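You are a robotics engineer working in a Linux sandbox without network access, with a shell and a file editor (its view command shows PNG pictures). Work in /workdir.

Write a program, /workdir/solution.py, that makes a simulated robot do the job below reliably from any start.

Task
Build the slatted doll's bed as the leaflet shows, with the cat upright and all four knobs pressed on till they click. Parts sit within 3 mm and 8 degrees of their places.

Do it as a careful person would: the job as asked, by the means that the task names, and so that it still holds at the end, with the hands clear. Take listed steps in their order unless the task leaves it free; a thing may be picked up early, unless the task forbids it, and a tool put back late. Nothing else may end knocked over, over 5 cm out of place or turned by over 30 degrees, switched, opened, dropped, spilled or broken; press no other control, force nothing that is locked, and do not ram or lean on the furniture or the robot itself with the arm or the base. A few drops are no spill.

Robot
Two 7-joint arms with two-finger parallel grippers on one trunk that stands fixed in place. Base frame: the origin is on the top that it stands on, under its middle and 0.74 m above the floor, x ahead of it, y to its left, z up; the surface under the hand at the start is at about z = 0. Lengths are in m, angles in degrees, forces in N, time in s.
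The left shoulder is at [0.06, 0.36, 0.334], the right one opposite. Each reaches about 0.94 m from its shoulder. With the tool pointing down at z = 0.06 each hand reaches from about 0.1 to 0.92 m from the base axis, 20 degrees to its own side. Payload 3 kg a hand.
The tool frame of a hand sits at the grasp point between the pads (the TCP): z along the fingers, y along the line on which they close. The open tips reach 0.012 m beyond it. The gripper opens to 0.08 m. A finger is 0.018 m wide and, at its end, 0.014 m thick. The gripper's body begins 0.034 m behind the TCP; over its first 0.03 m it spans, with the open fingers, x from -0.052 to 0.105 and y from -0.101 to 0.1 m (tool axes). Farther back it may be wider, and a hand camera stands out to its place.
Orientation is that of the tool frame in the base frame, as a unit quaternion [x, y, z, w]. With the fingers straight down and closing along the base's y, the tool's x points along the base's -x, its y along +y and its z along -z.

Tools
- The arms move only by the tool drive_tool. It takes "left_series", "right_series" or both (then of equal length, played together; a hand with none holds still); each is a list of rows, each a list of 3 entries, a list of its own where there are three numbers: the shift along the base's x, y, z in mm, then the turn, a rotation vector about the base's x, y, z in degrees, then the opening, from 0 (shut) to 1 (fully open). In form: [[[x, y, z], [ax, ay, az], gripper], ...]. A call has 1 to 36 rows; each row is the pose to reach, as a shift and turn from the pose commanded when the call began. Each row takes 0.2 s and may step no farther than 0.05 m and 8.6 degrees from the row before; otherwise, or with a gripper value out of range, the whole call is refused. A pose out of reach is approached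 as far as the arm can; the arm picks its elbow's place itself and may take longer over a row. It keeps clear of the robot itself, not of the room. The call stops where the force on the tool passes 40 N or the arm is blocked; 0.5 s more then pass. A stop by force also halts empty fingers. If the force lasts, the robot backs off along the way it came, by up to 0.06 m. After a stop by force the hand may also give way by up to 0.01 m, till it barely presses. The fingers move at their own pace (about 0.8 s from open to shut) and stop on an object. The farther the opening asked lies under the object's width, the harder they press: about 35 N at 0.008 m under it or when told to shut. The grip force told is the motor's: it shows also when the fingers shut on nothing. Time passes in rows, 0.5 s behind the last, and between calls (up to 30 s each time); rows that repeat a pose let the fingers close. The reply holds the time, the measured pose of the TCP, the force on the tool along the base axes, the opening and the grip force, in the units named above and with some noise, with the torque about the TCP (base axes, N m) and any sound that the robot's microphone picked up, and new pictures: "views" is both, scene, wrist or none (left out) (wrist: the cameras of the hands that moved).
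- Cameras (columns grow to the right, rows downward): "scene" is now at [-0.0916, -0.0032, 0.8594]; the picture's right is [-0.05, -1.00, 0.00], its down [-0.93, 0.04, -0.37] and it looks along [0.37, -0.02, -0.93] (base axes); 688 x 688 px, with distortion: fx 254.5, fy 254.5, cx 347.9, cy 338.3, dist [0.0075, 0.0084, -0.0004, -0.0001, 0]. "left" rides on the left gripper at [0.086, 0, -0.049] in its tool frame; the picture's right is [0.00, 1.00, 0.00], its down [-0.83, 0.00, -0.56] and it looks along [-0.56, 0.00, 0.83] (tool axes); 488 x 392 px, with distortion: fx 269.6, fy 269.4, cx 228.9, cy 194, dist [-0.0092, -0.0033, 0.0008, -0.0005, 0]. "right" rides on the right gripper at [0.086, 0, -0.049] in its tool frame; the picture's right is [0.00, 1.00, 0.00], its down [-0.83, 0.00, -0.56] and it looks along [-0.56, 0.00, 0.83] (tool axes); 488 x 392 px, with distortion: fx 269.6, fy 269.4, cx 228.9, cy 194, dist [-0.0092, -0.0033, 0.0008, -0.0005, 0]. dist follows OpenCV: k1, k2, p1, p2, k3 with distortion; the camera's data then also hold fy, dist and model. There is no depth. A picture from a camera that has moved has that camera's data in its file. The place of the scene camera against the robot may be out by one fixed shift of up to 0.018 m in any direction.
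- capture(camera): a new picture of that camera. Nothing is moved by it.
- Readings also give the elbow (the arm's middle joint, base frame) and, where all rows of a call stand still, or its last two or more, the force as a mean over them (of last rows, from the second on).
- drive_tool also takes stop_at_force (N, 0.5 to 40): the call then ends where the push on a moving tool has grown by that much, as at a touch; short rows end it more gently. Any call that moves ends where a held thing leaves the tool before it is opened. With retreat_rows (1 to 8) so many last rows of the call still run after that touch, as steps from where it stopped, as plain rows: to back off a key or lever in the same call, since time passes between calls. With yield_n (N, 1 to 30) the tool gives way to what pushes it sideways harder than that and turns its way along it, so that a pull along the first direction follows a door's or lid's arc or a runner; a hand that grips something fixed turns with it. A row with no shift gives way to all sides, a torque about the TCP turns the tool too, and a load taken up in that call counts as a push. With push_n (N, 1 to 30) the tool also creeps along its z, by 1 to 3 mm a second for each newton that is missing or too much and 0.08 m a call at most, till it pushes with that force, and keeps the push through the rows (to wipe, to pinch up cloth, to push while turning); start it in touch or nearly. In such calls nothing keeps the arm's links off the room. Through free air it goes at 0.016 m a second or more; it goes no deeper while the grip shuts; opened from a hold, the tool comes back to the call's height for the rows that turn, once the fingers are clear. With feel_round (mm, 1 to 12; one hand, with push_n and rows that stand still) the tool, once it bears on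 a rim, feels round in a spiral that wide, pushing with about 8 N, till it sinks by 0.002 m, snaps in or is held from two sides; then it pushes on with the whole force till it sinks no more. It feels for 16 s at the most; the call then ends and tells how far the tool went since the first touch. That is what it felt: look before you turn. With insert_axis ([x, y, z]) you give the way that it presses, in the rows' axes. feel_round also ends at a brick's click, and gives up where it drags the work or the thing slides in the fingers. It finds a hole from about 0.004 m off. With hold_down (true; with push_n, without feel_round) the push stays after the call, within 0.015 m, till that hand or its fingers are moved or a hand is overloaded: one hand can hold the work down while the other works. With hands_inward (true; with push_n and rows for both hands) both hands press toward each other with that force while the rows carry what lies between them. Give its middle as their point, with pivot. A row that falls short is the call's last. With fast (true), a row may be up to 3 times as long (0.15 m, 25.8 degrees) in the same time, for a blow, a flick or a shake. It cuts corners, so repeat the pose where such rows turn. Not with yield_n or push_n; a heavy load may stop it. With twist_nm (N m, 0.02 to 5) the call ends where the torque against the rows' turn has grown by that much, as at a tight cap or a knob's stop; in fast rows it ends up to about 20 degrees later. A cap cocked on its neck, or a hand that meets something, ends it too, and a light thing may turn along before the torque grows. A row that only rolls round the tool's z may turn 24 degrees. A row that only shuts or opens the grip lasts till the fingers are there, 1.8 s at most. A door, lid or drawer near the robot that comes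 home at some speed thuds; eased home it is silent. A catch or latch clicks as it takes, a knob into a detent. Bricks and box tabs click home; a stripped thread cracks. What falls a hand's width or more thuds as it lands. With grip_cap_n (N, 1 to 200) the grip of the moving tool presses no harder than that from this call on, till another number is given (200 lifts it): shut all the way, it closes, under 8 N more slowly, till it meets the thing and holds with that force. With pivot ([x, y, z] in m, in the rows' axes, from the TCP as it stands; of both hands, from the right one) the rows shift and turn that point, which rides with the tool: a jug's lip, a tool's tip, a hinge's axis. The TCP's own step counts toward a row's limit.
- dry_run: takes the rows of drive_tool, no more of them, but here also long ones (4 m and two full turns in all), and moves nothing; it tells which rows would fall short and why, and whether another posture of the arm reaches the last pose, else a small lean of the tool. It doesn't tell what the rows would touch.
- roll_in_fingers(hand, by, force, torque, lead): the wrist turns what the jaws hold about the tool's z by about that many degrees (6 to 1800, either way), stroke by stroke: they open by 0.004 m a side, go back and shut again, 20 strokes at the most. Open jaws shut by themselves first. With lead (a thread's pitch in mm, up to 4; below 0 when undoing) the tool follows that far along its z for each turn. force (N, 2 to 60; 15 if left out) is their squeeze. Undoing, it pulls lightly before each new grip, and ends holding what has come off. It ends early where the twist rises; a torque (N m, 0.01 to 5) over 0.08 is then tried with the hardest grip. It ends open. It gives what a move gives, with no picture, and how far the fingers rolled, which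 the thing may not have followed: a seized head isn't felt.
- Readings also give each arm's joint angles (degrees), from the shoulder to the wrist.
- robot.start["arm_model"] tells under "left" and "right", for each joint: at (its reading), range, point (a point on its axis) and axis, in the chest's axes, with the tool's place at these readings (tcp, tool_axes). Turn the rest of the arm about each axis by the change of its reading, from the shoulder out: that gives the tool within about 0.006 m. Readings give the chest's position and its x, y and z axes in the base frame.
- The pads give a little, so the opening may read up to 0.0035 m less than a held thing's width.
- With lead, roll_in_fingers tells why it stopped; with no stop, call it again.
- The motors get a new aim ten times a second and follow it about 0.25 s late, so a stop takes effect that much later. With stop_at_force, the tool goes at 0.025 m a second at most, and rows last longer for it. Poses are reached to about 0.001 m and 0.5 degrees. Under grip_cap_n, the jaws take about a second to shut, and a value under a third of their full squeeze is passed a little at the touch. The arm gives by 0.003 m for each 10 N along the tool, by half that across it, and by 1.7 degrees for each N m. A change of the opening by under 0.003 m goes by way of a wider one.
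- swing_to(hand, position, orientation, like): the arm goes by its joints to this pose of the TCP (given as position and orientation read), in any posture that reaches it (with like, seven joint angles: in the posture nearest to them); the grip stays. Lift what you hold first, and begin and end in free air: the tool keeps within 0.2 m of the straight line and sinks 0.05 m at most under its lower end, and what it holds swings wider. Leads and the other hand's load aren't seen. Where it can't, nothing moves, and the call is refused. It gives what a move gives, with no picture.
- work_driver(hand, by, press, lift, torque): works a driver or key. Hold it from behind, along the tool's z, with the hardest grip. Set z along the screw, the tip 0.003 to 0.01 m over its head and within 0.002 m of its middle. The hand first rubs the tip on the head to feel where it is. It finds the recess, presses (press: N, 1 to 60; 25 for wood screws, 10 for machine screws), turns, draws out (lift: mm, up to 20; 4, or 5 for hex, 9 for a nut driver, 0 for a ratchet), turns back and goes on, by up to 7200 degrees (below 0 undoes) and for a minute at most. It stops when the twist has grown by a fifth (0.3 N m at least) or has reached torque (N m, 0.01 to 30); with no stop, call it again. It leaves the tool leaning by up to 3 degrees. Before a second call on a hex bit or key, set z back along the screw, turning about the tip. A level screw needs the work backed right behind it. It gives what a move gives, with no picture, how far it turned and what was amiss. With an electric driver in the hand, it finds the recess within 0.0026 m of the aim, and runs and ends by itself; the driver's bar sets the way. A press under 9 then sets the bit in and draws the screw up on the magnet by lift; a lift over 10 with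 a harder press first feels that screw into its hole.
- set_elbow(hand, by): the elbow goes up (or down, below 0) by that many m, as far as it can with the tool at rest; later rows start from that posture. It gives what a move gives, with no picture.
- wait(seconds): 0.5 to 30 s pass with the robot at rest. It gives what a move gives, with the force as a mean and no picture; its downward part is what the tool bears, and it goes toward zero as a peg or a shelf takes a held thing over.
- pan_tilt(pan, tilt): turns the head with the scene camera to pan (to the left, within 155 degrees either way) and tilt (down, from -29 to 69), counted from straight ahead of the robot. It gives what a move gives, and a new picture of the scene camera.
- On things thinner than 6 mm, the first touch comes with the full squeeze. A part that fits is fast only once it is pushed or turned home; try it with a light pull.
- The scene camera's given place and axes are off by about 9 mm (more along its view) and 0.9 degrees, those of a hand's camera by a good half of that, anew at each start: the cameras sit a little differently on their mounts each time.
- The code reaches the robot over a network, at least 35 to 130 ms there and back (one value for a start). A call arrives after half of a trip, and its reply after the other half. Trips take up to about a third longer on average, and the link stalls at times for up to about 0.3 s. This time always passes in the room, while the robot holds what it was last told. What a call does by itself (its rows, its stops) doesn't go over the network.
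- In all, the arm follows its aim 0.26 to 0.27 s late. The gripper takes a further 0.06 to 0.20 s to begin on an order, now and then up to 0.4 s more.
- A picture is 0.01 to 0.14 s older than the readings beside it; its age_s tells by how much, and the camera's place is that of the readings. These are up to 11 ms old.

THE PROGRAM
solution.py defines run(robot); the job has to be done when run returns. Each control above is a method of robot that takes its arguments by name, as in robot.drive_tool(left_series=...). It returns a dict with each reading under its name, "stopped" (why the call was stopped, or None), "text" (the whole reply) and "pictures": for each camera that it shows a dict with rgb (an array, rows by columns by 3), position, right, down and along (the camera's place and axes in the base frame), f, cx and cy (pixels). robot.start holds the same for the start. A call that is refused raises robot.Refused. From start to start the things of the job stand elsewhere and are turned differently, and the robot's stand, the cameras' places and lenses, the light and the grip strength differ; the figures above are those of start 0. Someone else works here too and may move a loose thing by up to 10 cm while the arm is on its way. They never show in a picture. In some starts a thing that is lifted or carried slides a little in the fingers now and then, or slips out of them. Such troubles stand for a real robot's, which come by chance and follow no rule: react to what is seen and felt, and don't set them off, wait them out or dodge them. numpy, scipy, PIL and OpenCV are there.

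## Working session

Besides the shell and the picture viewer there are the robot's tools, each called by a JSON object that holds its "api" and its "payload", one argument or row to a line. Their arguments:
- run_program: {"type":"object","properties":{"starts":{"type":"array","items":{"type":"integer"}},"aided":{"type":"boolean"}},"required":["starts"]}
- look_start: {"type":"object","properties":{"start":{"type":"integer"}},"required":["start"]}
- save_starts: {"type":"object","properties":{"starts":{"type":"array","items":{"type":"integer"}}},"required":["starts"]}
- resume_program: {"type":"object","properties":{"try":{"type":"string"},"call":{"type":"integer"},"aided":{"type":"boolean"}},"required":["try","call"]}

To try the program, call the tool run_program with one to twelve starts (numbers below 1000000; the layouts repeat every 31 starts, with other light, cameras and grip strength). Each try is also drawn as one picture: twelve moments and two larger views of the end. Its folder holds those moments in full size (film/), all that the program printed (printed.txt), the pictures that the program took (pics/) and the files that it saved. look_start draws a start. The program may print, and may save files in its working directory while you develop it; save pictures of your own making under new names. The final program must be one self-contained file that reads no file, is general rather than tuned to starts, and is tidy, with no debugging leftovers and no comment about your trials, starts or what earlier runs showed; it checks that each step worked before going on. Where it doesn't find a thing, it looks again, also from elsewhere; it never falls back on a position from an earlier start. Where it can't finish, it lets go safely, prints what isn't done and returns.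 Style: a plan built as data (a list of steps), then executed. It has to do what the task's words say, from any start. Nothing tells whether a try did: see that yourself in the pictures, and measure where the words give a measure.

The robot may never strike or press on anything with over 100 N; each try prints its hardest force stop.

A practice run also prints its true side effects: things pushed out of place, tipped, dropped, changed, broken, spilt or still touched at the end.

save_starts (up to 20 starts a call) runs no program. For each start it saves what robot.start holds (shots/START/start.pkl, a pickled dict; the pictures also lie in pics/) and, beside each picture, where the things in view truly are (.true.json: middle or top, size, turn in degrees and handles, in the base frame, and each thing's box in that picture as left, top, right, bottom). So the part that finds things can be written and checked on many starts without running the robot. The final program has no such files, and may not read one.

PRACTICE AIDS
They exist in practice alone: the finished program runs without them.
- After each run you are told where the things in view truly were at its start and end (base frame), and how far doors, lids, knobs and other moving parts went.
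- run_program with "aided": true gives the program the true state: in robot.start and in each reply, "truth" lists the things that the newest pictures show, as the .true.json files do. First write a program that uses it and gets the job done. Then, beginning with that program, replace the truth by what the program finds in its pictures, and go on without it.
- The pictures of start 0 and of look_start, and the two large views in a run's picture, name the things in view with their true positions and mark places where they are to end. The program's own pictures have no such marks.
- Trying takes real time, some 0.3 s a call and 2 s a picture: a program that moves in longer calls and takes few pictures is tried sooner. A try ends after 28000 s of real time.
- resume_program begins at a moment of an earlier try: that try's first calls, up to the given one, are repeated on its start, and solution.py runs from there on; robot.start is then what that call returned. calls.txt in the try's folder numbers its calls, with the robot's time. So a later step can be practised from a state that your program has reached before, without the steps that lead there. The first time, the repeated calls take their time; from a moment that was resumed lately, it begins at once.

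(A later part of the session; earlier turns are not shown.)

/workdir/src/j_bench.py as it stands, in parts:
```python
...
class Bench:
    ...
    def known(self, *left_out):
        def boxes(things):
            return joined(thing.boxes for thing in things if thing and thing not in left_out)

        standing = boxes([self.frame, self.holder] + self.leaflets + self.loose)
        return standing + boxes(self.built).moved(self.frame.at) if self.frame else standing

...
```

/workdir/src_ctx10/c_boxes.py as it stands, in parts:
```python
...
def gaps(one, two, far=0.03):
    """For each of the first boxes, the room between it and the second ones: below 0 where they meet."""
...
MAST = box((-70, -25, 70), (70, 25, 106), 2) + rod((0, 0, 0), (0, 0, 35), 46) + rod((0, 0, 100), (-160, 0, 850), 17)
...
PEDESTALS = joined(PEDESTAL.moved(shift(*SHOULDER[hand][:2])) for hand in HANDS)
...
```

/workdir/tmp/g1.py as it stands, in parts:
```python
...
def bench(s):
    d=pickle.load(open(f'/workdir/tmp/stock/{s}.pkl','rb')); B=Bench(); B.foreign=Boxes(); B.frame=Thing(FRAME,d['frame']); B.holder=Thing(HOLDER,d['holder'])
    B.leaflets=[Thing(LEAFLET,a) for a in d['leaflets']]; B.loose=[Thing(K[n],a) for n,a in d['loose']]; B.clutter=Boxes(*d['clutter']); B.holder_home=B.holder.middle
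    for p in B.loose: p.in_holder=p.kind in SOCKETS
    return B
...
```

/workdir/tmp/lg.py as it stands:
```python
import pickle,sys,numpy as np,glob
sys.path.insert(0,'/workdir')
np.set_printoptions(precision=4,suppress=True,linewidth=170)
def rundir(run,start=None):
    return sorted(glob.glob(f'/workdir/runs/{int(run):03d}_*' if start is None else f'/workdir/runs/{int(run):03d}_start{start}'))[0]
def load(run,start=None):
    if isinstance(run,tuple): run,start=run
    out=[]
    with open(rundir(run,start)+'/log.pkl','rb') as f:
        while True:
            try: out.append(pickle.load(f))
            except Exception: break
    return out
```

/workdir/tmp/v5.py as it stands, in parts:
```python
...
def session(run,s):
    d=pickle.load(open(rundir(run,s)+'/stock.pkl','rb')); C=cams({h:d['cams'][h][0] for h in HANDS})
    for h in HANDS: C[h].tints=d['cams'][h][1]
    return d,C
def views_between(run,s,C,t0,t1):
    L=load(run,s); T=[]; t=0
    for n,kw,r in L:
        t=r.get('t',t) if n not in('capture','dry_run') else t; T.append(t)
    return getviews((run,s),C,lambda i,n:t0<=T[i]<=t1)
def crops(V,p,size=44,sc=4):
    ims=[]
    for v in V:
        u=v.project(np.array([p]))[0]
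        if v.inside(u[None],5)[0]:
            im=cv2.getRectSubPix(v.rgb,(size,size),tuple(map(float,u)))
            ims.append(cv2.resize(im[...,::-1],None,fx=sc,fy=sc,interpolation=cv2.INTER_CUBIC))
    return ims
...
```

View /workdir/runs/037_start15823/film.png

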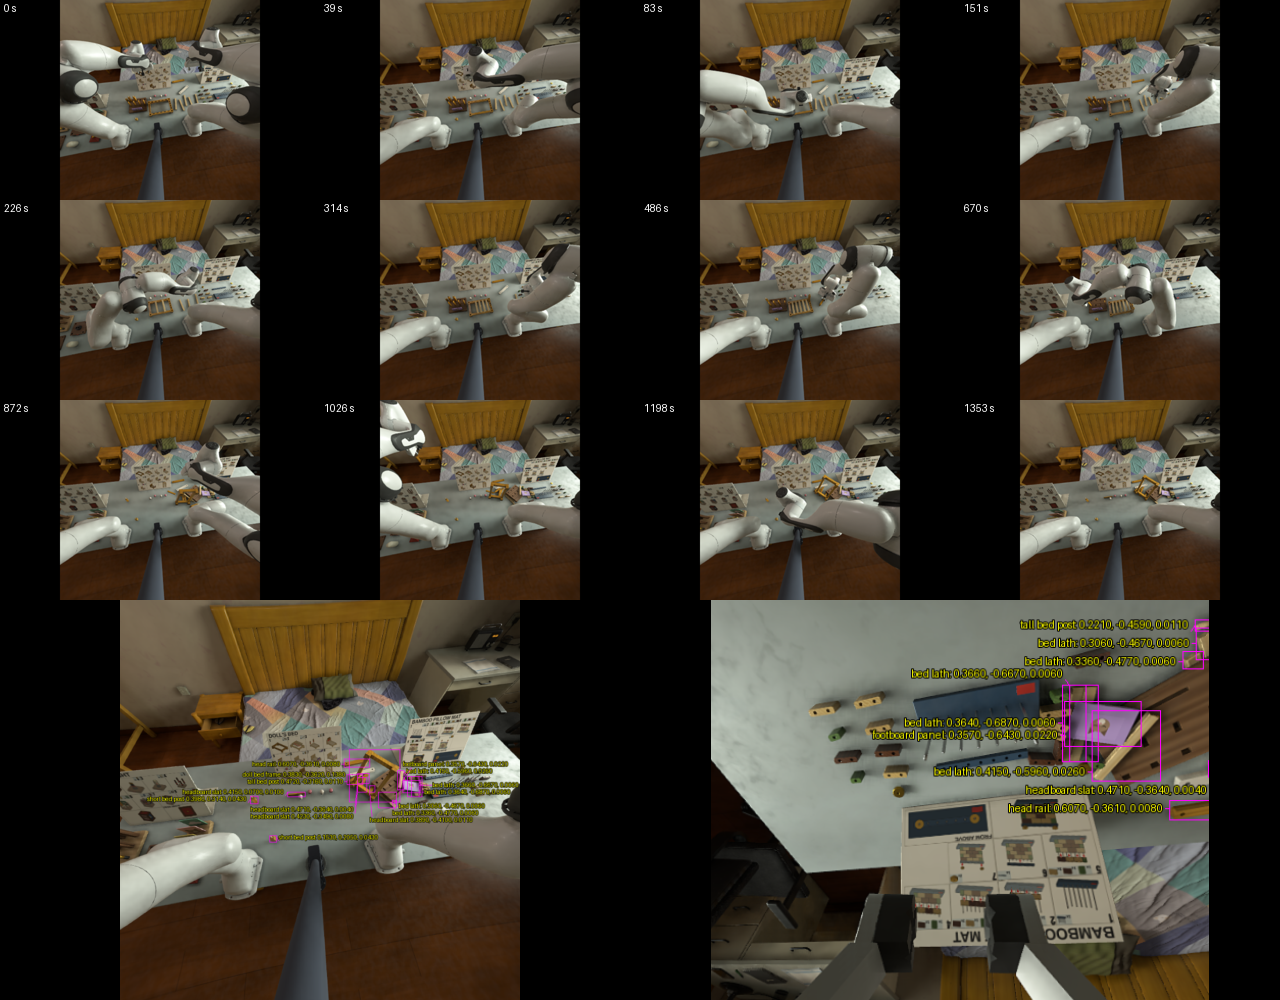

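```bash
cd /workdir/tmp; cat v5.py | head -60; cat tt.py; python tt.py 37 15823 775 803 | cut -c1-220
```

```text
from vis import *
import copy
def session(run,s):
    d=pickle.load(open(rundir(run,s)+'/stock.pkl','rb')); C=cams({h:d['cams'][h][0] for h in HANDS})
    for h in HANDS: C[h].tints=d['cams'][h][1]
    return d,C
def views_between(run,s,C,t0,t1):
    L=load(run,s); T=[]; t=0
    for n,kw,r in L:
        t=r.get('t',t) if n not in('capture','dry_run') else t; T.append(t)
    return getviews((run,s),C,lambda i,n:t0<=T[i]<=t1)
def crops(V,p,size=44,sc=4):
    ims=[]
    for v in V:
        u=v.project(np.array([p]))[0]
        if v.inside(u[None],5)[0]:
            im=cv2.getRectSubPix(v.rgb,(size,size),tuple(map(float,u)))
            ims.append(cv2.resize(im[...,::-1],None,fx=sc,fy=sc,interpolation=cv2.INTER_CUBIC))
    return ims
if __name__=='__main__':
    d,C=session(36,205); V=views_between(36,205,C,783,812); print(len(V))
    ims=crops(V,(0.16,-0.068,0.012),50); cv2.imwrite('o.png',np.hstack(ims[:7]))
# timeline by time: tt.py run start t0 t1
from lg import *
L=load(int(sys.argv[1]),int(sys.argv[2])); a,b=map(float,sys.argv[3:5]); t=0
for i,(name,kw,r) in enumerate(L):
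    t=r.get('t',t) if name not in('capture','dry_run') else t
    if a<=t<=b:
        h=kw.get('hand') or kw.get('camera') or ('left' if 'left_series' in kw else 'right')
        if 'refused' in r: print(i,'  REF',np.round(kw.get('position',0),3),np.round(kw.get('like',0)).astype(int))
        elif name=='dry_run': print(i,'  dry',r['text'][:6],r['text'][29:120]) if 'every row' not in r['text'] else 0
        elif name=='capture': print(i,'  pic')
        else: print(i,name[:2],h[0],r['t'],np.round(r[h+'_position'],3),np.round(r[h+'_joint angles']).astype(int),(r['stopped'] or '')[28:70])
431 sw l 776.7 [0.324 0.126 0.176] [ 44 -16  -2 163  -8  35 -61] 
432   pic
433 sw l 779.7 [0.313 0.103 0.144] [  52    3   -6  144    1   60 -153] 
434   pic
435 sw l 780.6 [0.315 0.104 0.144] [  52    3   -6  144    0   60 -154] 
436 dr l 783.1 [0.316 0.103 0.102] [  51    9   -6  144    1   54 -155] 
437 dr l 784.3 [0.316 0.103 0.102] [  51    9   -6  144    1   54 -155] 
438   pic
439 dr l 786.0 [0.315 0.102 0.145] [  51    3   -6  144    1   60 -155] 
440 sw l 787.1 [0.315 0.102 0.204] [  50   -5   -5  142    0   70 -154] 
441 sw l 789.0 [ 0.274 -0.178  0.294] [  70   16  -11  104   29   78 -129] 
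442 sw l 789.9 [ 0.278 -0.178  0.244] [  69   19  -10  106   30   74 -131] 
443 sw l 791.4 [ 0.277 -0.177  0.303] [  65   16   -5  102   27   80 -126] 
444 sw l 792.9 [ 0.417 -0.223  0.138] [  49   37    5   98   37   48 -108] 
445 dr l 794.8 [ 0.417 -0.222  0.108] [  48   40    6   97   38   46 -110] 
446 dr l 799.1 [ 0.417 -0.223  0.092] [  48   42    6   97   38   45 -110] 
447 dr l 800.1 [ 0.417 -0.223  0.092] [  48   42    6   97   38   44 -111] 
448 dr l 801.8 [ 0.417 -0.223  0.14 ] [  48   36    6   98   36   48 -108] 
```

```bash
cd /workdir/tmp; cat > v7.py <<'E'
from v5 import *
run,s,t0,t1=map(int,sys.argv[1:5]); p=tuple(map(float,sys.argv[5].split(','))); size=int(sys.argv[6]) if len(sys.argv)>6 else 130
d,C=session(run,s); V=views_between(run,s,C,t0,t1); ims=crops(V,p,size,260/size); print(len(V),len(ims))
step=max(1,-(-len(ims)//15)); ims=[cv2.resize(i,(260,260)) for i in ims[::step]]
while len(ims)%5: ims.append(0*ims[0])
cv2.imwrite('o.png',np.vstack([np.hstack(ims[k:k+5]) for k in range(0,len(ims),5)]))
E
python v7.py 37 15823 560 600 0.322,0.112,0.06 190; python - <<'E'
from lg import *
L=load(37,15823)
for i in range(428,447):
    n,kw,r=L[i]
    if 'left_ft_force' in r and n!='capture': print(i,r['t'],r['left_ft_force'],r['left_ft_torque'],[l for l in r['text'].splitlines() if l.startswith('heard')])
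E
```

```text
11 10
429 772.8 [0.1, -0.2, 0.1] [-0.02, -0.02, -0.01] []
431 776.7 [-0.6, 0.2, 0.2] [0.0, 0.03, -0.01] []
433 779.7 [-0.5, 1.0, 0.5] [-0.03, -0.02, 0.02] []
435 780.6 [-0.1, -0.3, 0.3] [0.0, 0.04, 0.01] []
436 783.1 [0.2, -0.2, 0.3] [-0.03, 0.03, -0.01] []
437 784.3 [0.8, 0.0, -0.5] [-0.05, -0.06, 0.0] []
439 786.0 [-0.5, 0.8, -4.7] [-0.4, 0.2, 0.04] []
440 787.1 [-0.1, -0.2, -4.5] [-0.39, 0.18, -0.01] []
441 789.0 [-0.1, -0.1, 0.2] [-0.01, -0.02, 0.03] []
442 789.9 [0.3, 6.5, 25.5] [0.65, 0.16, -0.04] []
443 791.4 [0.2, -0.6, 0.7] [0.0, 0.02, -0.03] []
444 792.9 [-0.5, 0.4, 0.1] [-0.03, -0.03, 0.01] []
445 794.8 [-0.5, 0.0, 0.2] [0.0, -0.01, 0.0] []
446 799.1 [0.4, -0.1, 0.5] [-0.02, -0.01, 0.01] []
```

View /workdir/tmp/o.png

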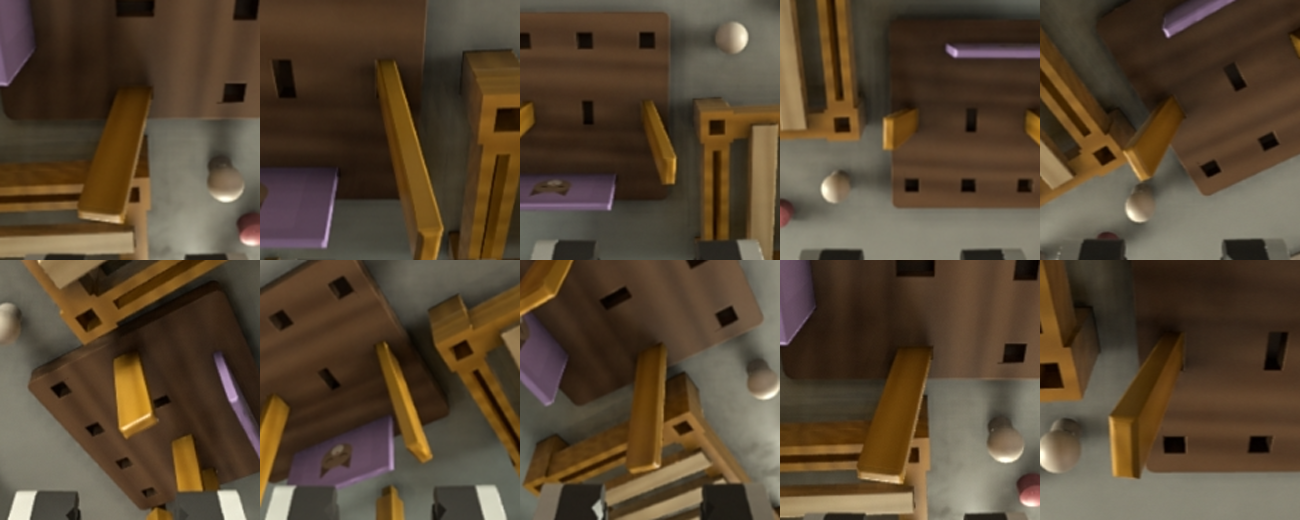

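```bash
cd /workdir; for s in 15754 15855; do echo == $s; cut -c1-300 runs/037_start$s/log.txt | grep -v '^$' | tail -32; done
```

```text
== 15754
calibrated 0.98 8 84.8
lath [0. 0.] r 85 c7.2 seen 0.79 p0.94 s1.0 [0.6 0.7] seen 0.81 p0.94 s1.0 [-0.1  0.2] w-1.0  | frame 0.97 [0.3 0.2] 0.02 hand 0.81/0.80 > [0.1 0.6 0. ] 
 CHECK frame 0.99 | 0.80 [-0.5 -0.2 -1.4] 1.5
lath [-40.   0.] r 143 c9.9 seen 0.80 p0.92 s1.0 [-0.7  0.9] seen 0.75 p0.92 s1.0 [-2.9 -0.4] w-1.0  | frame 0.93 [0.3 0.5] 0.07 hand 0.68/0.75 > [0.4 0.5 5.2] feel 4 [ 0.2  0.3 -0.1] 
 CHECK frame 0.99 | 0.63 [-0.1 -0.2 -1.4] 1.8 | 0.62 [ 0.1  0.4 -1.5] 1.6
lath [40.  0.] l 184 c2.4 seen 0.66 p0.88 s1.0 [-0.6  0. ] seen 0.80 p0.93 s1.0 [0.1 0.1] w-1.2  | frame 0.90 [0.3 0.2] 0.05 hand 0.62/0.70 > [ 1.4 -1.   6.2] feel 8 [-4.5  0.6  0.3] 
 CHECK frame 0.98 | 0.72 [ 0.6 -0.2 -1.4] 1.5 | 0.79 [ 1.2  0.3 -1.1] 1.6 | 0.54 [0.2 0.3 0.1] 0.3
lath [-80.   0.] l 232 c8.9 seen 0.60 p0.73 s1.0 [-1.   0.5] seen 0.74 p0.90 s1.0 [2.2 0. ] w-1.4  | frame 0.87 [ 0.4 -0.2] 0.01 hand 0.72/0.67 > [ 0.2 -0.3  1.2] feel 8 [-1.7  5.4  0.9] 
 CHECK frame 0.95 | 0.74 [ 0.2  0.2 -0.7] 0.8 | 0.84 [ 0.6  0.  -0.4] 0.6 | 0.62 [ 0.1  0.1 -0.2] 0.3 | 0.87 [ 0.4  0.4 -1.6] 2.0
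lath [80.  0.] l 273 c18.1 seen 0.82 p0.88 s0.8 [-0.5  2.5] seen 0.80 p0.85 s0.8 [-0.6 -2. ] w-1.2  | frame 0.96 [-0.4  0. ] 0.13 hand 0.36/0.51 > [ 0.  -0.1  2.8] feel 16 [ 3.3  7.3 -0.8] 
 CHECK frame 0.86 | 0.79 [ 0.5 -0.1 -1.4] 1.6 | 0.80 [ 1.2  0.3 -1.3] 1.6 | 0.72 [ 0.2 -0.3 -1.1] 1.3 | 0.73 [ 0.7  0.3 -1.9] 2.6 | 0.27 [-0.1  0.4 -6.2] 6.9
 CHECK frame 0.99 | 0.40 [-0.3  0.5 -6.5] 7.4
 CHECK frame 0.97 | 0.26 [-0.1  0.3 -5.8] 6.7 | 0.39 [-0.7 -0.4 -5.3] 6.0 ALL painted 0.23
 ! Misplaced('a lath is not in its seat') 334.1 [ 0.355 -0.169  0.159]
  seated? lath | 0.26 [ 0.8  0.5 -5.2] 5.8  fallen lath [0.44 0.  ] (array([ 0.321, -0.189,  0.006]), array([0., 0., 1.]))
 ! Misplaced('no hand can bring a lath to its seat') 351.2 [ 0.39  -0.042  0.184]
 ! Misplaced('no hand can bring a lath to its seat') 402.5 [ 0.373 -0.144  0.2  ]
 ! Misplaced('no hand can bring a lath to its seat') 452.2 [ 0.364 -0.126  0.21 ]
 ! Misplaced('no hand can bring a lath to its seat') 504.0 [ 0.382 -0.159  0.199]
  gone lath 0.29 [ 0.321 -0.189  0.006]
  seated? lath | 0.35 [ 0.1  0.4 -5.3] 5.7  fallen lath [0.22 0.29 0.48] (array([ 0.326, -0.198,  0.033]), array([-0.04, -0.4 ,  0.91]))
== 15855
  seated? lath | 0.01 [ 0.4  0.6 -5.2] 6.3
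  seated? lath | 0.02 [ 0.6  0.3 -5.1] 5.8  fallen lath [0.7] (array([ 0.235, -0.228,  0.006]), array([0., 0., 1.]))
lath [-40.   0.] l 147 c3.2 seen 0.19 p0.12 s0.7 [-4.1 -1.9]
 ! Misplaced('a lath is not where it was') 155.7 [ 0.335 -0.226  0.091]
  seated? lath | 0.13 [-0.   0.5  8.6] 8.7
  seated? lath | 0.03 [ 0.  -0.4  1.3] 2.3
  seated? lath | 0.02 [ 0.1  0.1 -5.9] 6.3
  seated? lath | 0.02 [ 0.3 -0.6 -6.7] 7.4
  seated? lath | 0.04 [ 0.5 -0.3 -4.8] 5.8  fallen lath [0.69 0.77] (array([ 0.306, -0.288,  0.004]), array([ 0.13, -0.  ,  0.99]))
lath [-40.   0.] l 179 c2.3 seen 0.82 p0.83 s1.0 [ 0.9 -0.3] seen 0.81 p0.93 s1.0 [-0.6  1.3] w-0.7  | frame 0.91 [-0.5  0.1] 0.09 hand 0.83/0.78 > [ 0.5  0.7 -1.7] 
 CHECK frame 0.99 | 0.61 [ 0.3  0.3 -1.9] 2.2
lath [40.  0.] r 215 c1.6 seen 0.83 p0.90 s1.0 [0.4 0.5] seen 0.71 p0.91 s1.0 [ 0.6 -0.4] w-0.8  | frame 0.93 [0.2 0. ] 0.04 hand 0.57/0.61 > [-0.6  0.8 -0. ] 
 CHECK frame 0.98 | 0.62 [-0.1  1.4 -0.2] 0.8 | 0.69 [-0.6 -0.5 -0.6] 0.8
lath [0. 0.] l 254 c3.9 seen 0.75 p0.73 s1.0 [6.1 0.3] seen 0.71 p0.94 s1.0 [-0.   0.8] w-0.9  | frame 0.90 [-0.1 -0.1] 0.01 hand 0.76/0.70 > [0.4 0.7 2. ] feel 17 [-3.  5. -0.] 
 CHECK frame 0.94 | 0.67 [ 0.5  0.5 -2.5] 2.5 | 0.66 [0.2 0.5 0. ] 0.0 | 0.79 [ 0.5  1.  -0.3] 0.3
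lath [80.  0.] l 316 c4.9 seen 0.64 p0.48 s1.0 [-0.1  0.4] seen 0.75 p0.93 s0.8 [-0.7  0.4] w-1.2  | frame 0.98 [-0.2  0.3] 0.09 hand 0.81/0.71 > [-0.1 -0.6  5.3] feel 3 [-0.1  0.  -0. ] 
 CHECK frame 0.98 | 0.69 [ 0.5  0.8 -2.5] 2.8 | 0.74 [ 0.3 -0.5 -0. ] 0.2 | 0.84 [ 0.8  0.4 -0.6] 0.8 | 0.58 [ 0.2 -0.1 -0.2] 0.4
 CHECK frame 0.98 | 0.68 [ 0.   0.5 -1.7] 1.8
lath [-80.   0.] l 352 c8.7 seen 0.59 p0.18 s1.0 [0.4 0.9] seen 0.63 p0.87 s1.0 [-0.7 -0.6] w-0.6  | frame 0.95 [0.1 0.3] 0.06 hand 0.26/0.72
 ! Trouble('a lath would not go in') 373.0 [0.288 0.031 0.086]
lath rest l 373 c0.5
 ! Unreached('the left arm did not get there (None)') 377.5 [ 0.341 -0.295  0.063]
lath rest l 378 c0.9 down [-0.4  0.2 -2.1]
lath [-80.   0.] l 412 c2.6 seen 0.61 p0.71 s1.0 [0.1 0.5] seen 0.74 p0.75 s1.0 [-0.1  0.3] w-1.1  | frame 0.06 [4.3 0. ] 1.13 | frame 0.12 [-6.3 -5.2] 3.97
 ! Misplaced('the frame is not where it was') 434.1 [ 0.317 -0.049  0.188]
  moved frame 0.09
lath [-80.   0.] l 458 c0.1 | frame 0.99 [0.5 0.4] 0.01 hand 0.75/0.83 > [ 0.8 -0.6  7.1] feel 9 [-0.6  0.2  3.5] 
 CHECK frame 0.96 | 0.53 [ 0.4  0.2 -1.3] 1.3 | 0.34 [0.1 0.  4.1] 4.2 | 0.74 [ 0.3  0.4 -1.2] 1.5 | 0.72 [ 0.1  0.4 -0.3] 0.7 | 0.65 [ 0.3  0.5 -1.3] 1.9
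 CHECK frame 0.98 | 0.38 [ 0.  -0.7  3.1] 3.1
 CHECK frame 0.99 | 0.40 [-0.   0.2 -1.3] 1.6 | 0.83 [ 1.3 -0.4  2.3] 6.5 ALL painted 0.46
 ! Misplaced('a lath is not in its seat') 487.3 [ 0.243 -0.138  0.159]
  seated? lath | 0.46 [ 1.4 -0.4  1.4] 1.7
```

```bash
cd /workdir/tmp; python tt.py 37 15754 272 325 | cut -c1-200; cat > v8.py <<'E'
from v5 import *
run,s,t0,t1=map(int,sys.argv[1:5])
d,C=session(run,s); V=views_between(run,s,C,t0,t1); ims=[v.rgb[...,::-1] for v in V][:9]; print(len(V))
while len(ims)%3: ims.append(0*ims[0])
cv2.imwrite('o.png',np.vstack([np.hstack(ims[k:k+3]) for k in range(0,len(ims),3)]))
E
python v8.py 37 15754 273 330
```

```text
136 sw l 273.2 [ 0.314 -0.062  0.16 ] [ 59   5   0 145  15  22 -45] 
137   pic
138 dr l 274.9 [ 0.314 -0.062  0.159] [ 59   5   0 145  15  22 -46] 
139 sw l 278.6 [ 0.077 -0.189  0.083] [ 55  28  34 133  55  10  73] 
140   pic
141 sw l 282.2 [ 0.378 -0.029  0.168] [-12  37  61 116 -11  71  44] 
142 sw l 283.7 [ 0.059 -0.151  0.178] [ 13  32  76 132 -38  47  19] 
143 sw l 284.8 [ 0.059 -0.151  0.119] [ 21  39  66 131 -49  44  25] 
144 sw l 285.9 [ 0.059 -0.151  0.059] [ 26  47  59 129 -60  42  31] 
145   pic
146 sw l 286.9 [ 0.058 -0.148  0.059] [ 26  46  58 130 -59  40  31] 
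147 dr l 289.5 [ 0.057 -0.148  0.018] [ 31  50  52 127 -64  38  33] 
148 dr l 290.8 [ 0.057 -0.148  0.018] [ 31  50  52 127 -64  38  33] 
149   pic
150 dr l 292.5 [ 0.057 -0.148  0.058] [ 27  46  57 130 -58  40  30] 
151 sw l 294.3 [ 0.057 -0.109  0.178] [  2  30  86 140 -38  45  19] 
152 sw l 296.8 [ 0.191 -0.161  0.108] [ 32  30  42 123 -19  45 -51] 
153 sw l 299.2 [ 0.37  -0.207  0.146] [  60   30    1  106   -1   45 -120] 
154 sw l 300.2 [ 0.37  -0.207  0.086] [  60   36    2  105   -2   38 -119] 
155   pic
156 sw l 301.2 [ 0.37  -0.207  0.078] [  59   37    2  105   -2   38 -119] 
157 dr l 305.0 [ 0.37  -0.206  0.065] [  59   39    2  105   -2   37 -119] ): the force on the tool changed by as muc
158 dr l 321.4 [ 0.373 -0.198  0.062] [  58   38    3  106   -4   36 -117] 
159 dr l 323.1 [ 0.372 -0.198  0.062] [  58   38    3  106   -4   36 -117] 
160 dr l 324.5 [ 0.373 -0.197  0.086] [  58   35    3  107   -4   38 -117] 
6
```

View /workdir/tmp/o.png

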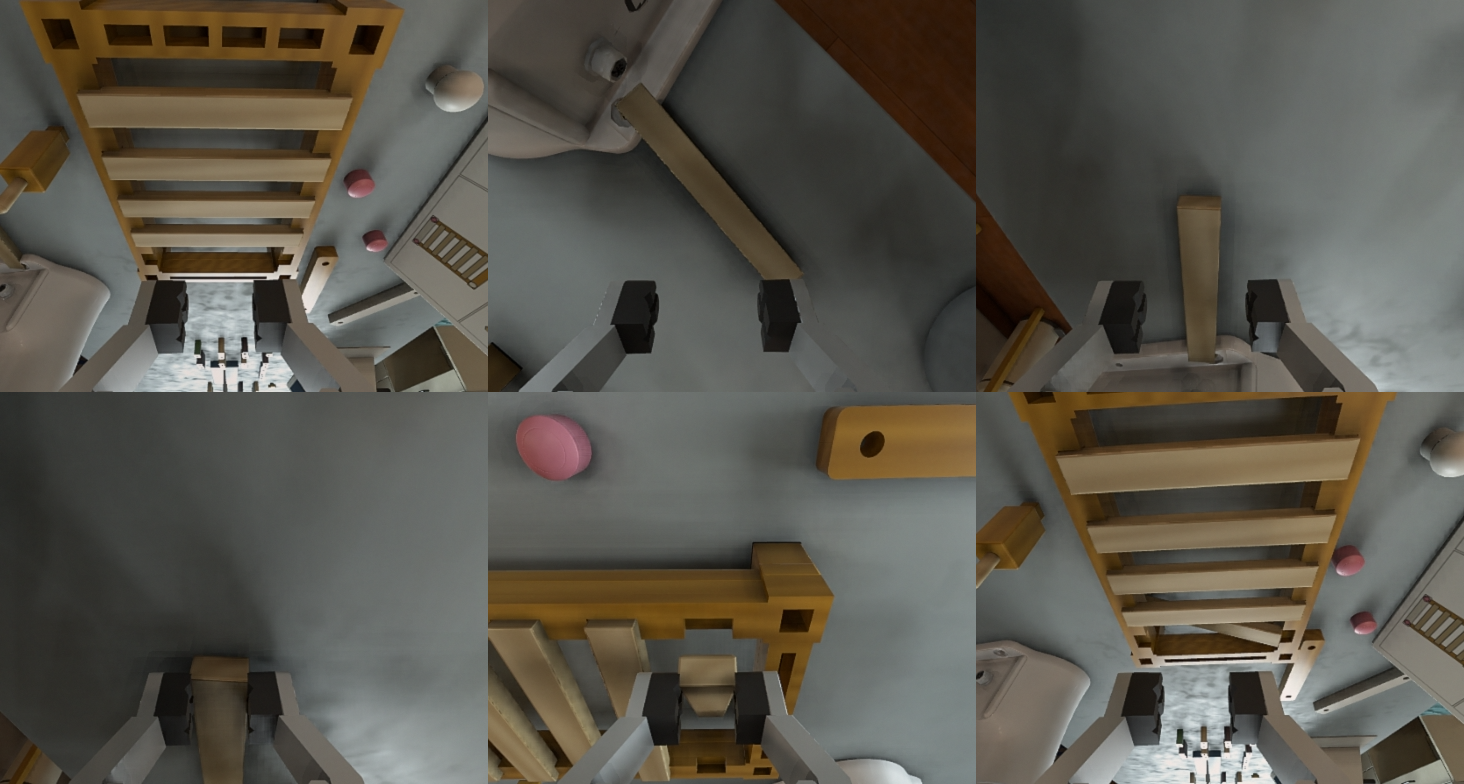

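```bash
cd /workdir/tmp; python tt.py 37 15855 352 380 | cut -c1-200; python v8.py 37 15855 353 400; python - <<'E'
from lg import *
for s,a,b in ((15855,358,379),(15754,289,301)):
  for i,(n,kw,r) in enumerate(load(37,s)):
    if 'left_ft_force' in r and n!='capture' and a<r['t']<b: print(i,r['t'],r['left_position'],r['left_ft_force'],r['left_ft_torque'],r['left_grip_width'],r['left_finger_force'],[l for l in r['text'].splitlines() if l.startswith('heard')])
E
grep -n "PEDESTALS =" -A4 ../src/*.py
```

```text
178 dr l 353.2 [0.283 0.021 0.159] [ 50  -7   6 161  -9  16  25] 
179 sw l 355.0 [ 0.186 -0.195  0.147] [ 76  16   2 137   9   7 -12] 
180   pic
181 sw l 356.7 [ 0.177 -0.156  0.267] [ 67  -5  11 143   7  22 -10] 
182 sw l 359.2 [ 0.225 -0.275  0.177] [ 44  34  36 101 -24  52 -82] 
183 sw l 360.3 [ 0.225 -0.275  0.117] [ 41  42  39 101 -34  49 -76] 
184 sw l 361.4 [ 0.235 -0.314  0.057] [ 47  54  35  88 -37  49 -77] 
185   pic
186 sw l 362.4 [ 0.235 -0.314  0.057] [ 47  54  34  88 -37  49 -76] 
187 dr l 364.9 [ 0.236 -0.314  0.016] [ 49  58  32  86 -39  47 -76] 
188 dr l 366.2 [ 0.236 -0.314  0.016] [ 49  58  32  86 -39  47 -76] 
189   pic
190 dr l 367.9 [ 0.237 -0.312  0.056] [ 47  54  34  89 -37  49 -76] 
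191 sw l 371.9 [0.288 0.031 0.146] [ 48  -4   7 156   1  28  55] 
192 sw l 373.0 [0.288 0.031 0.086] [ 54   7   1 156  -1  17  56] 
193   pic
194 sw l 376.5 [ 0.34  -0.292  0.116] [ 63  43   4  87  -4  50 -21] 
195 sw l 377.5 [ 0.341 -0.295  0.063] [ 63  49   4  86  -4  45 -21] 
6
182 359.2 [0.2253, -0.275, 0.1773] [0.3, -0.7, -0.2] [0.0, 0.04, 0.02] 0.0358 0.0 []
183 360.3 [0.2254, -0.2751, 0.117] [-0.9, 0.1, -0.8] [-0.01, 0.02, 0.02] 0.0358 0.0 []
184 361.4 [0.2352, -0.3139, 0.0568] [-0.4, -0.7, 0.3] [0.05, -0.01, 0.01] 0.0358 0.1 []
186 362.4 [0.2354, -0.3137, 0.0574] [0.0, -0.3, 0.4] [0.0, 0.01, 0.02] 0.0358 0.1 []
187 364.9 [0.2365, -0.3135, 0.0158] [0.1, 0.3, -0.3] [-0.03, 0.04, 0.0] 0.0358 0.1 []
188 366.2 [0.2365, -0.3136, 0.0158] [0.2, -0.1, 0.6] [0.0, -0.02, 0.0] 0.0194 29.1 []
190 367.9 [0.2368, -0.3121, 0.0565] [-1.4, -0.1, -1.8] [0.03, -0.11, 0.01] 0.0193 28.5 []
191 371.9 [0.288, 0.0311, 0.1463] [0.1, 0.1, -0.7] [0.01, 0.03, 0.0] 0.0193 28.5 []
192 373.0 [0.2877, 0.0306, 0.0859] [0.2, -1.1, 0.4] [0.03, -0.04, -0.01] 0.0193 28.9 []
194 376.5 [0.34, -0.2922, 0.1158] [-0.1, 0.0, 0.9] [0.0, 0.02, 0.02] 0.0193 28.9 []
195 377.5 [0.3406, -0.2948, 0.0627] [-1.3, 0.7, 12.5] [0.08, -0.03, 0.01] 0.0193 28.9 []
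147 289.5 [0.0573, -0.1481, 0.0182] [0.6, -0.1, -0.8] [0.0, 0.01, -0.03] 0.0368 0.2 []
148 290.8 [0.0573, -0.1481, 0.0183] [-0.5, -0.3, 0.4] [-0.03, -0.03, 0.03] 0.0188 41.6 []
150 292.5 [0.0568, -0.1485, 0.0581] [-0.6, 1.2, -1.2] [0.11, -0.03, -0.07] 0.0189 41.6 []
151 294.3 [0.0567, -0.1093, 0.1778] [-0.4, -0.4, -0.2] [0.01, -0.03, -0.01] 0.0189 42.4 []
152 296.8 [0.1912, -0.1613, 0.1082] [-0.3, 0.0, 0.4] [0.01, -0.03, 0.02] 0.0189 42.4 []
153 299.2 [0.3702, -0.2066, 0.1464] [0.8, -0.4, 0.7] [0.01, -0.02, -0.02] 0.0188 42.3 []
154 300.2 [0.3699, -0.2066, 0.0864] [0.9, -0.7, 0.0] [-0.01, 0.01, 0.01] 0.0188 42.1 []
../src/c_boxes.py:112:PEDESTALS = joined(PEDESTAL.moved(shift(*SHOULDER[hand][:2])) for hand in HANDS)
../src/c_boxes.py-113-LINKS = {hand: {0: rod((0, -70, 0), (0, 70, 0), 62),
../src/c_boxes.py-114-                2: rod((0, 0, 0), (0, 0, 220), 62) + rod((0, 0, 220), (82, 0, 316), 62),
../src/c_boxes.py-115-                3: rod((0, -55, 0), (0, 55, 0), 58) + rod((0, 0, 0), (-82, 0, 100), 62),
../src/c_boxes.py-116-                4: (rod((0, 0, -280), (0, 0, -220), 60) + rod((0, 50 * side, -200), (0, 85 * side, -30), 42)
```

View /workdir/tmp/o.png

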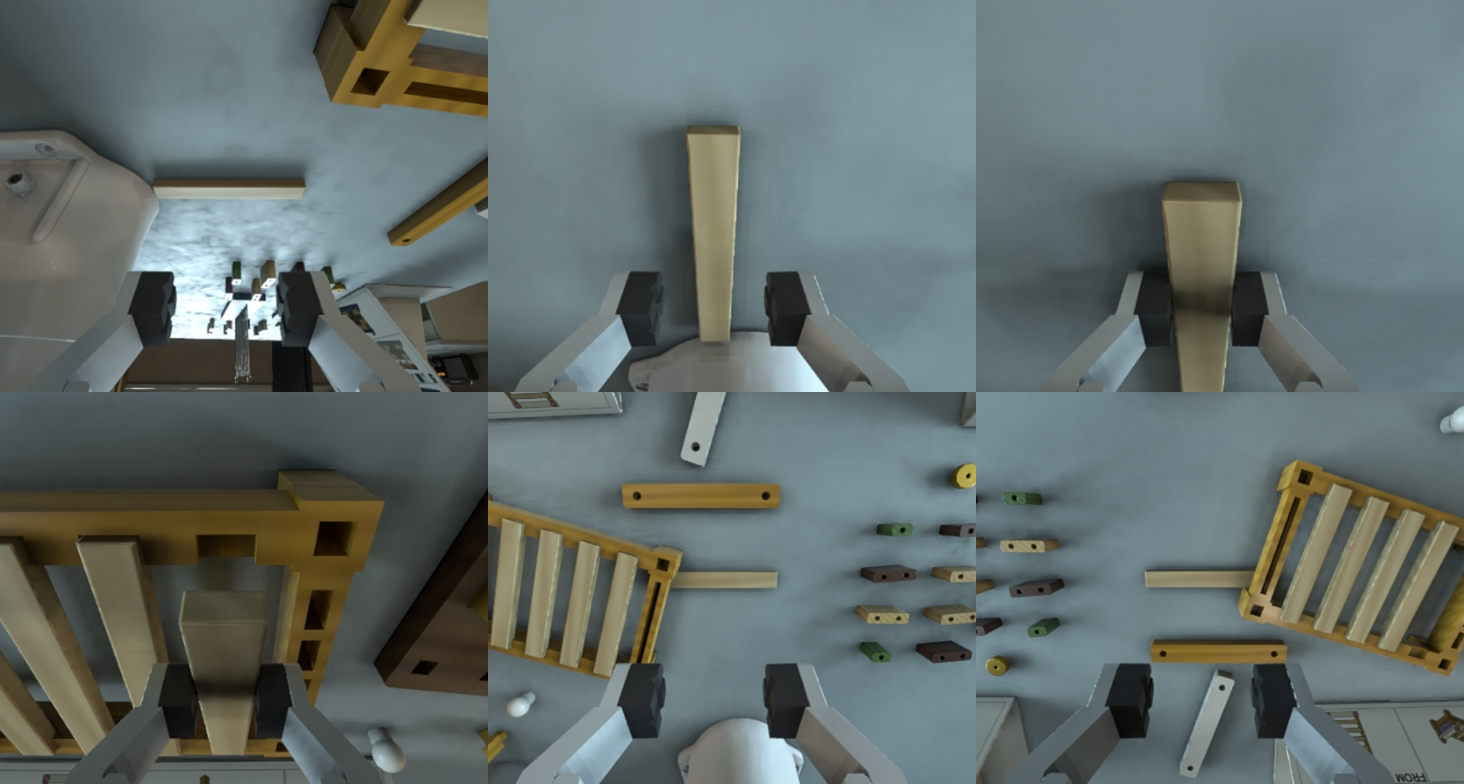

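```bash
cd /workdir/tmp; sed -n 95,112p ../src/c_boxes.py; cat > p1.py <<'E'
from m6 import *
for s in range(31):
    B=bench(s); out=[(p.kind.name,round(float(gaps(p.boxes,PEDESTALS+MAST).min())*1e3,1)) for p in B.loose if gaps(p.boxes,PEDESTALS+MAST).min()<0.012]
    near=[(p.kind.name,round(float(gaps(p.boxes,B.known(p)).min())*1e3,1)) for p in B.loose if not p.in_holder and gaps(p.boxes,B.known(p)).min()<0.004]
    if out or near: print(s,out,'|',near)
E
python p1.py; sed -n 1,207p ../src/e_view.py
```

```text
    j, i = np.nonzero((aside < sizes[:, None] ** 2) & (along > -sizes[:, None]) & (along < lengths + sizes[:, None]))
    axes = boxes.where[:, :3, :3]
    start, way = -np.einsum("bji,bj->bi", axes, towards)[j], np.einsum("bji,bj->bi", axes[j], rays[i])
    way[np.abs(way) < 1e-9] = 1e-9
    one, two = (-half[j] - start) / way, (half[j] - start) / way
    enter, leave = np.minimum(one, two).max(1), np.maximum(one, two).min(1)
    out[i[(enter < leave) & (enter > 0) & (enter < short[i])]] = True
    return out


# ---------------------------------------------------------------- the robot's body

MOUNT = shift(0.086, 0, -0.049) @ turn("y", -34.2) @ turn("z", 90)
TABLE = box((-400, -2000, -300), (1200, 2000, 0))
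MAST = box((-70, -25, 70), (70, 25, 106), 2) + rod((0, 0, 0), (0, 0, 35), 46) + rod((0, 0, 100), (-160, 0, 850), 17)
PEDESTAL = (box((-154, -85, 0), (25, 85, 12), 10) + box((-110, -25, 0), (10, 25, 25), 60)
            + rod((0, 0, 0), (0, 0, 270), 64))
PEDESTALS = joined(PEDESTAL.moved(shift(*SHOULDER[hand][:2])) for hand in HANDS)
1 [('lath', 2.1)] | []
2 [] | [('short post', -1.3)]
4 [('lath', 7.7)] | []
6 [('lath', -22.0)] | []
12 [('lath', -9.3)] | []
13 [] | [('short post', 3.6)]
14 [('lath', 2.0)] | []
17 [('lath', -9.4)] | []
18 [('lath', 3.9)] | []
21 [('lath', -14.7)] | []
22 [('lath', -3.1)] | []
23 [('lath', 2.8)] | []


# ---------------------------------------------------------------- pictures and fitting shapes to them

TO_LINEAR = ((np.arange(256) / 255) ** 2.2).astype(np.float32)
PAINTS = {"table": [((0, 0, 0), (0.24, 0.3, 9))],
          "orange": [((0.76, -1.8, 0), (0.38, 0.9, 9))],
          "brown": [((0.68, -0.5, -0.8), (0.2, 0.3, 1.5))],
          "purple": [((0.47, 0.65, 0), (0.35, 0.35, 9))],
          "pink": [((1.05, 0.22, 0), (0.45, 0.25, 9))],
          "pale": [((0.37, -0.55, 0.3), (0.17, 0.25, 1.5)), ((0.52, -0.74, 0.4), (0.16, 0.22, 0.8))],
          "white": [((0.13, -0.09, 1.0), (0.2, 0.2, 0.8)), ((0.29, -0.19, 0.2), (0.17, 0.17, 0.65))]}


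class Camera:
    """What has been learnt of a camera: how it sits on its mount, and the tint that the table has in it."""

    def __init__(self):
        self.mount_error, self.tints = np.zeros(6), []


class View:
    """A picture from a hand's camera. What is learnt of that camera later on applies to it as well."""

    def __init__(self, picture, source, tool, body):
        axes = Rotation.from_matrix(np.array([picture["right"], picture["down"], picture["along"]]).T).as_matrix()
        self.lens, self.source, self.body = picture, source, body
        self.light = TO_LINEAR[picture["rgb"]]
        self.tool = pose(tool[:3, 3], axes @ MOUNT[:3, :3].T)
        self.nominal = self.tool @ MOUNT
        if self.nominal[2, 3] > 0.33:
            source.tints.append(np.median(self.log_colours()[:260:4, ::4].reshape(-1, 3), 0))

    @property
    def camera(self):
        return self.nominal @ twist(self.source.mount_error)

    def log_colours(self):
        """Per pixel the logarithms of red to green, of blue to green and of the brightness."""
        mix = np.float32([[1, -1, 0], [0, -1, 1], [1 / 3] * 3])
        return cv2.transform(np.log(cv2.GaussianBlur(self.light, (0, 0), 0.8) + 0.003), mix)

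    def colours(self):
        """The same, as differences from the table round about, which takes out the light and the camera's cast."""
        colours = self.log_colours()
        small, tint = colours[4::8, 4::8].copy(), np.median(self.source.tints, 0).astype(np.float32)
        table = np.zeros_like(small) + np.float32([tint[0], tint[1], np.median(small[..., 2])])
        width = min(0.05 * self.lens["f"] / self.nominal[2, 3] / 8, 12)
        for spread in ((0.17, 0.2, 9), (0.1, 0.12, 0.5), (0.08, 0.1, 0.35)):
            weight = np.exp(-0.5 * (((small - table) / np.float32(spread)) ** 2).sum(2, keepdims=True))
            table = ((cv2.GaussianBlur(small * weight, (0, 0), width) + 0.01 * table)
                     / (cv2.GaussianBlur(weight, (0, 0), width)[..., None] + 0.01))
        return colours - cv2.resize(table, colours.shape[1::-1])

    def uncovered(self, boxes):
        """A mask of the pixels that show neither these boxes nor the robot."""
        boxes, mask = boxes + self.body, np.ones(self.light.shape[:2], np.float32)
        own = CORNERS[:, None] * boxes.half[:, None, None] + boxes.skin[:, None, None, None] * STAR
        where = inverse(self.camera) @ boxes.where
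        for seen in own.reshape(len(boxes), -1, 3) @ where[:, :3, :3].transpose(0, 2, 1) + where[:, None, :3, 3]:
            if seen[:, 2].max() > 0.01:
                pixels = seen[:, :2] / np.maximum(seen[:, 2:], 0.01) * self.lens["f"] + [self.lens["cx"], self.lens["cy"]]
                cv2.fillConvexPoly(mask, cv2.convexHull(pixels.round().astype(np.int32)), 0)
        return mask

    def edge_field(self):
        """Per pixel, the doubled angle across the edge there as a vector: about 1 long on an edge of any contrast."""
        soft = cv2.GaussianBlur(np.log(self.light + 0.01), (0, 0), 0.7)
        across, down = (cv2.Scharr(soft, -1, *way, scale=1 / 32) for way in ((1, 0), (0, 1)))
        xx, yy, xy = (across * across).sum(2), (down * down).sum(2), (across * down).sum(2)
        level = 1.6 * cv2.GaussianBlur(xx + yy, (0, 0), 1.6) + 4 * np.median(xx + yy) + 0.001
        return np.dstack([xx - yy, 2 * xy]) / level[..., None]

    def project(self, points, camera=None):
        """Pixels of points in the base frame; far outside the picture for points that it can't show."""
        seen = apply(inverse(self.camera if camera is None else camera), points)
        depth = np.maximum(seen[..., 2], 0.005)
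        a, b = np.clip(seen[..., 0] / depth, -2, 2), np.clip(seen[..., 1] / depth, -2, 2)
        a = np.where(seen[..., 2] > 0.005, a, 2.0)
        k1, k2, p1, p2 = self.lens["dist"][:4]
        r2 = a * a + b * b
        bulge = 1 + k1 * r2 + k2 * r2 * r2
        u = self.lens["f"] * (a * bulge + 2 * p1 * a * b + p2 * (r2 + 2 * a * a)) + self.lens["cx"]
        v = self.lens["fy"] * (b * bulge + p1 * (r2 + 2 * b * b) + 2 * p2 * a * b) + self.lens["cy"]
        return np.stack([u, v], -1)

    def inside(self, pixels, border=2):
        height, width = self.light.shape[:2]
        return ((pixels >= border) & (pixels < [width - 1 - border, height - 1 - border])).all(-1)


def likeness(colours, paint):
    """How much colours, as differences from the table's, look like a paint: from 0 to 1."""
    misses = [(((colours - middle) / spread) ** 2).sum(-1) for middle, spread in np.float32(PAINTS[paint])]
    return 1 / (1 + np.min(misses, 0) ** 3)


def sample(image, pixels, method=cv2.INTER_LINEAR):
    """The image's values at a two-dimensional array of pixels."""
    pixels = pixels.astype(np.float32)
    return cv2.remap(image, pixels[..., 0], pixels[..., 1], method, borderMode=cv2.BORDER_REPLICATE)


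def visible_edges(view, shape, at, blockers, spacing=3.0):
    """Edge points (in the shape's axes) that the view shows, their pixels and their normals in the picture."""
    eye = view.camera[:3, 3]
    own_eye = apply(inverse(at), eye)
    points, tangents = shape.edges(own_eye, view.lens["f"], spacing)
    world = apply(at, points)
    pixels = view.project(world)
    run = view.project(apply(at, points + 1e-4 * tangents)) - pixels
    keep = view.inside(pixels) & (np.abs(run).max(1) > 0)
    keep[keep] = ~hidden(points[keep], own_eye, shape.cores, -0.4 * MM)
    keep[keep] = ~hidden(world[keep], eye, view.body + blockers, 0.7 * MM)
    run = unit(run[keep])
    return points[keep], pixels[keep], np.stack([-run[:, 1], run[:, 0]], 1)


def contrast_across(view, pixels, normals, reach):
    """The change of colour at quarter pixels along each normal, up to reach to both sides."""
    steps = np.arange(-reach - 1.0, reach + 1.01, 0.25)
    lines = pixels[:, None] + steps[None, :, None] * normals[:, None]
    along = normals[:, None, ::-1] * [1, -1]
    profile = sum(sample(view.light, lines + k * along, cv2.INTER_CUBIC) for k in (-1, 0, 1)) / 3
    profile /= np.sqrt(np.maximum(profile.mean(1, keepdims=True), 0) + 0.01)
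    return steps[2:-2], np.linalg.norm(profile[:, 4:] - profile[:, :-4], axis=2)


def match_edges(view, pixels, normals, reach):
    """How far along its normal each point's edge is in the picture, and how much that is worth (0 to 1)."""
    steps, change = contrast_across(view, pixels, normals, reach)
    middle = change[:, 2:-2]
    peaks = (middle >= change[:, 1:-3]) & (middle >= change[:, 3:-1])
    merit = peaks * np.sqrt(middle) * np.exp(-0.7 * (steps[2:-2] / reach) ** 2)
    rows, best = np.arange(len(pixels)), merit.argmax(1) + 2
    before, top, after = change[rows, best - 2], change[rows, best], change[rows, best + 2]
    offset = steps[best] + np.clip(0.25 * (before - after) / np.minimum(before - 2 * top + after, -1e-6), -0.3, 0.3)
    return offset, np.clip((top - 0.015) / 0.06, 0, 1) * (merit.max(1) > 0)


def fit(model, spread, reaches=(3.0, 2.0, 1.5)):
    """Fits parameters, expected at zero with this spread, to the edges in pictures.

    model(values) lists (view, camera pose, shape, its pose, boxes in the way).
    Returns the values, their covariance and the share of the edges that the pictures bear out.
    """
    spread = np.array(spread, float)
    values, information, agreement = np.zeros(len(spread)), np.eye(len(spread)), 0.0
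    for reach in reaches:
        matches = []
        for view, camera, shape, at, blockers in model(values * spread):
            seen_at = view.camera @ inverse(camera) @ at
            points, pixels, normals = visible_edges(view, shape, seen_at, blockers.moved(seen_at @ inverse(at)))
            offset, worth = match_edges(view, pixels, normals, reach) if len(points) else (np.zeros(0),) * 2
            matches.append((points, pixels + offset[:, None] * normals, normals, worth))
        worth = np.concatenate([m[3] for m in matches])
        if worth.sum() < 6:
            return values * spread, np.diag(spread ** 2), 0.0

        def misses(x):
            return np.concatenate([((view.project(apply(at, points), camera) - aim) * normals).sum(1)
                                   for (view, camera, _, at, _), (points, aim, normals, _) in
                                   zip(model(x * spread), matches)])

        miss = misses(values)
        slopes = np.stack([misses(values + 1e-3 * e) - miss for e in np.eye(len(values))], 1) / 1e-3
        step = np.zeros(len(values))
        for scale in np.geomspace(reach / 2, reach / 5, 6):
            weight = worth / (1 + ((miss + slopes @ step) / scale) ** 2) ** 1.5
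            information = (slopes.T * weight) @ slopes + np.eye(len(values))
            step = -np.linalg.solve(information, slopes.T @ (weight * miss) + values)
        values = values + step
        agreement = float((np.sqrt(worth) * (np.abs(miss + slopes @ step) < 0.8)).mean())
    return values * spread, np.linalg.inv(information) * np.outer(spread, spread), agreement


def search(views, shape, at, blockers, reach, turn_reach=0.0, step=None, doubt=8, plane=None):
    """Slides and turns a shape in the x-y plane of a pose, by default the level; gives the pose that suits best.

    The score is a mean over the edge points in view and so many more (doubt) that count for nothing.
    """
    plane = shift(*apply(at, shape.middle)) if plane is None else plane
    pixel_sizes = [np.linalg.norm(view.nominal[:3, 3] - plane[:3, 3]) / view.lens["f"] for view in views]
    step = step or max(reach / 8, 0.6 * min(pixel_sizes))
    line = np.arange(-np.ceil(reach / step), np.ceil(reach / step) + 1) * step
    slides = np.stack(np.meshgrid(line, line), -1).reshape(-1, 2)
    lever = np.linalg.norm(apply(inverse(plane) @ at, shape.corners)[:, :2], axis=1).max()
    count = int(np.ceil(np.radians(turn_reach) * lever / (1.5 * step)))
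    turned = [plane @ turn("z", angle) @ inverse(plane) @ at for angle in np.linspace(-turn_reach, turn_reach, 2 * count + 1)]
    total, counts = np.zeros((len(turned), len(slides))), np.full((len(turned), 1), doubt)
    for view, pixel in zip(views, pixel_sizes):
        field = None
        for k, candidate in enumerate(turned):
            points, pixels, normals = visible_edges(view, shape, candidate, blockers, max(2, shape.radius / pixel / 16))
            if not len(points):
                continue
            if field is None:
                field = cv2.GaussianBlur(view.edge_field, (0, 0), max(0.3, 0.5 * step / pixel))
            world = apply(candidate, points)
            slopes = np.stack([view.project(world + 1e-3 * e) - pixels for e in plane[:3, :2].T], 1) / 1e-3
            doubled = np.stack([normals[:, 0] ** 2 - normals[:, 1] ** 2, 2 * normals[:, 0] * normals[:, 1]], 1)
            total[k] += np.einsum("psk,pk->s", sample(field, pixels[:, None] + slides @ slopes), np.float32(doubled))
            counts[k] += len(points)
    i, j = np.unravel_index((total / counts).argmax(), total.shape)
    return shift(*plane[:3, :2] @ slides[j]) @ turned[i], float(total[i, j] / counts[i, 0])
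```

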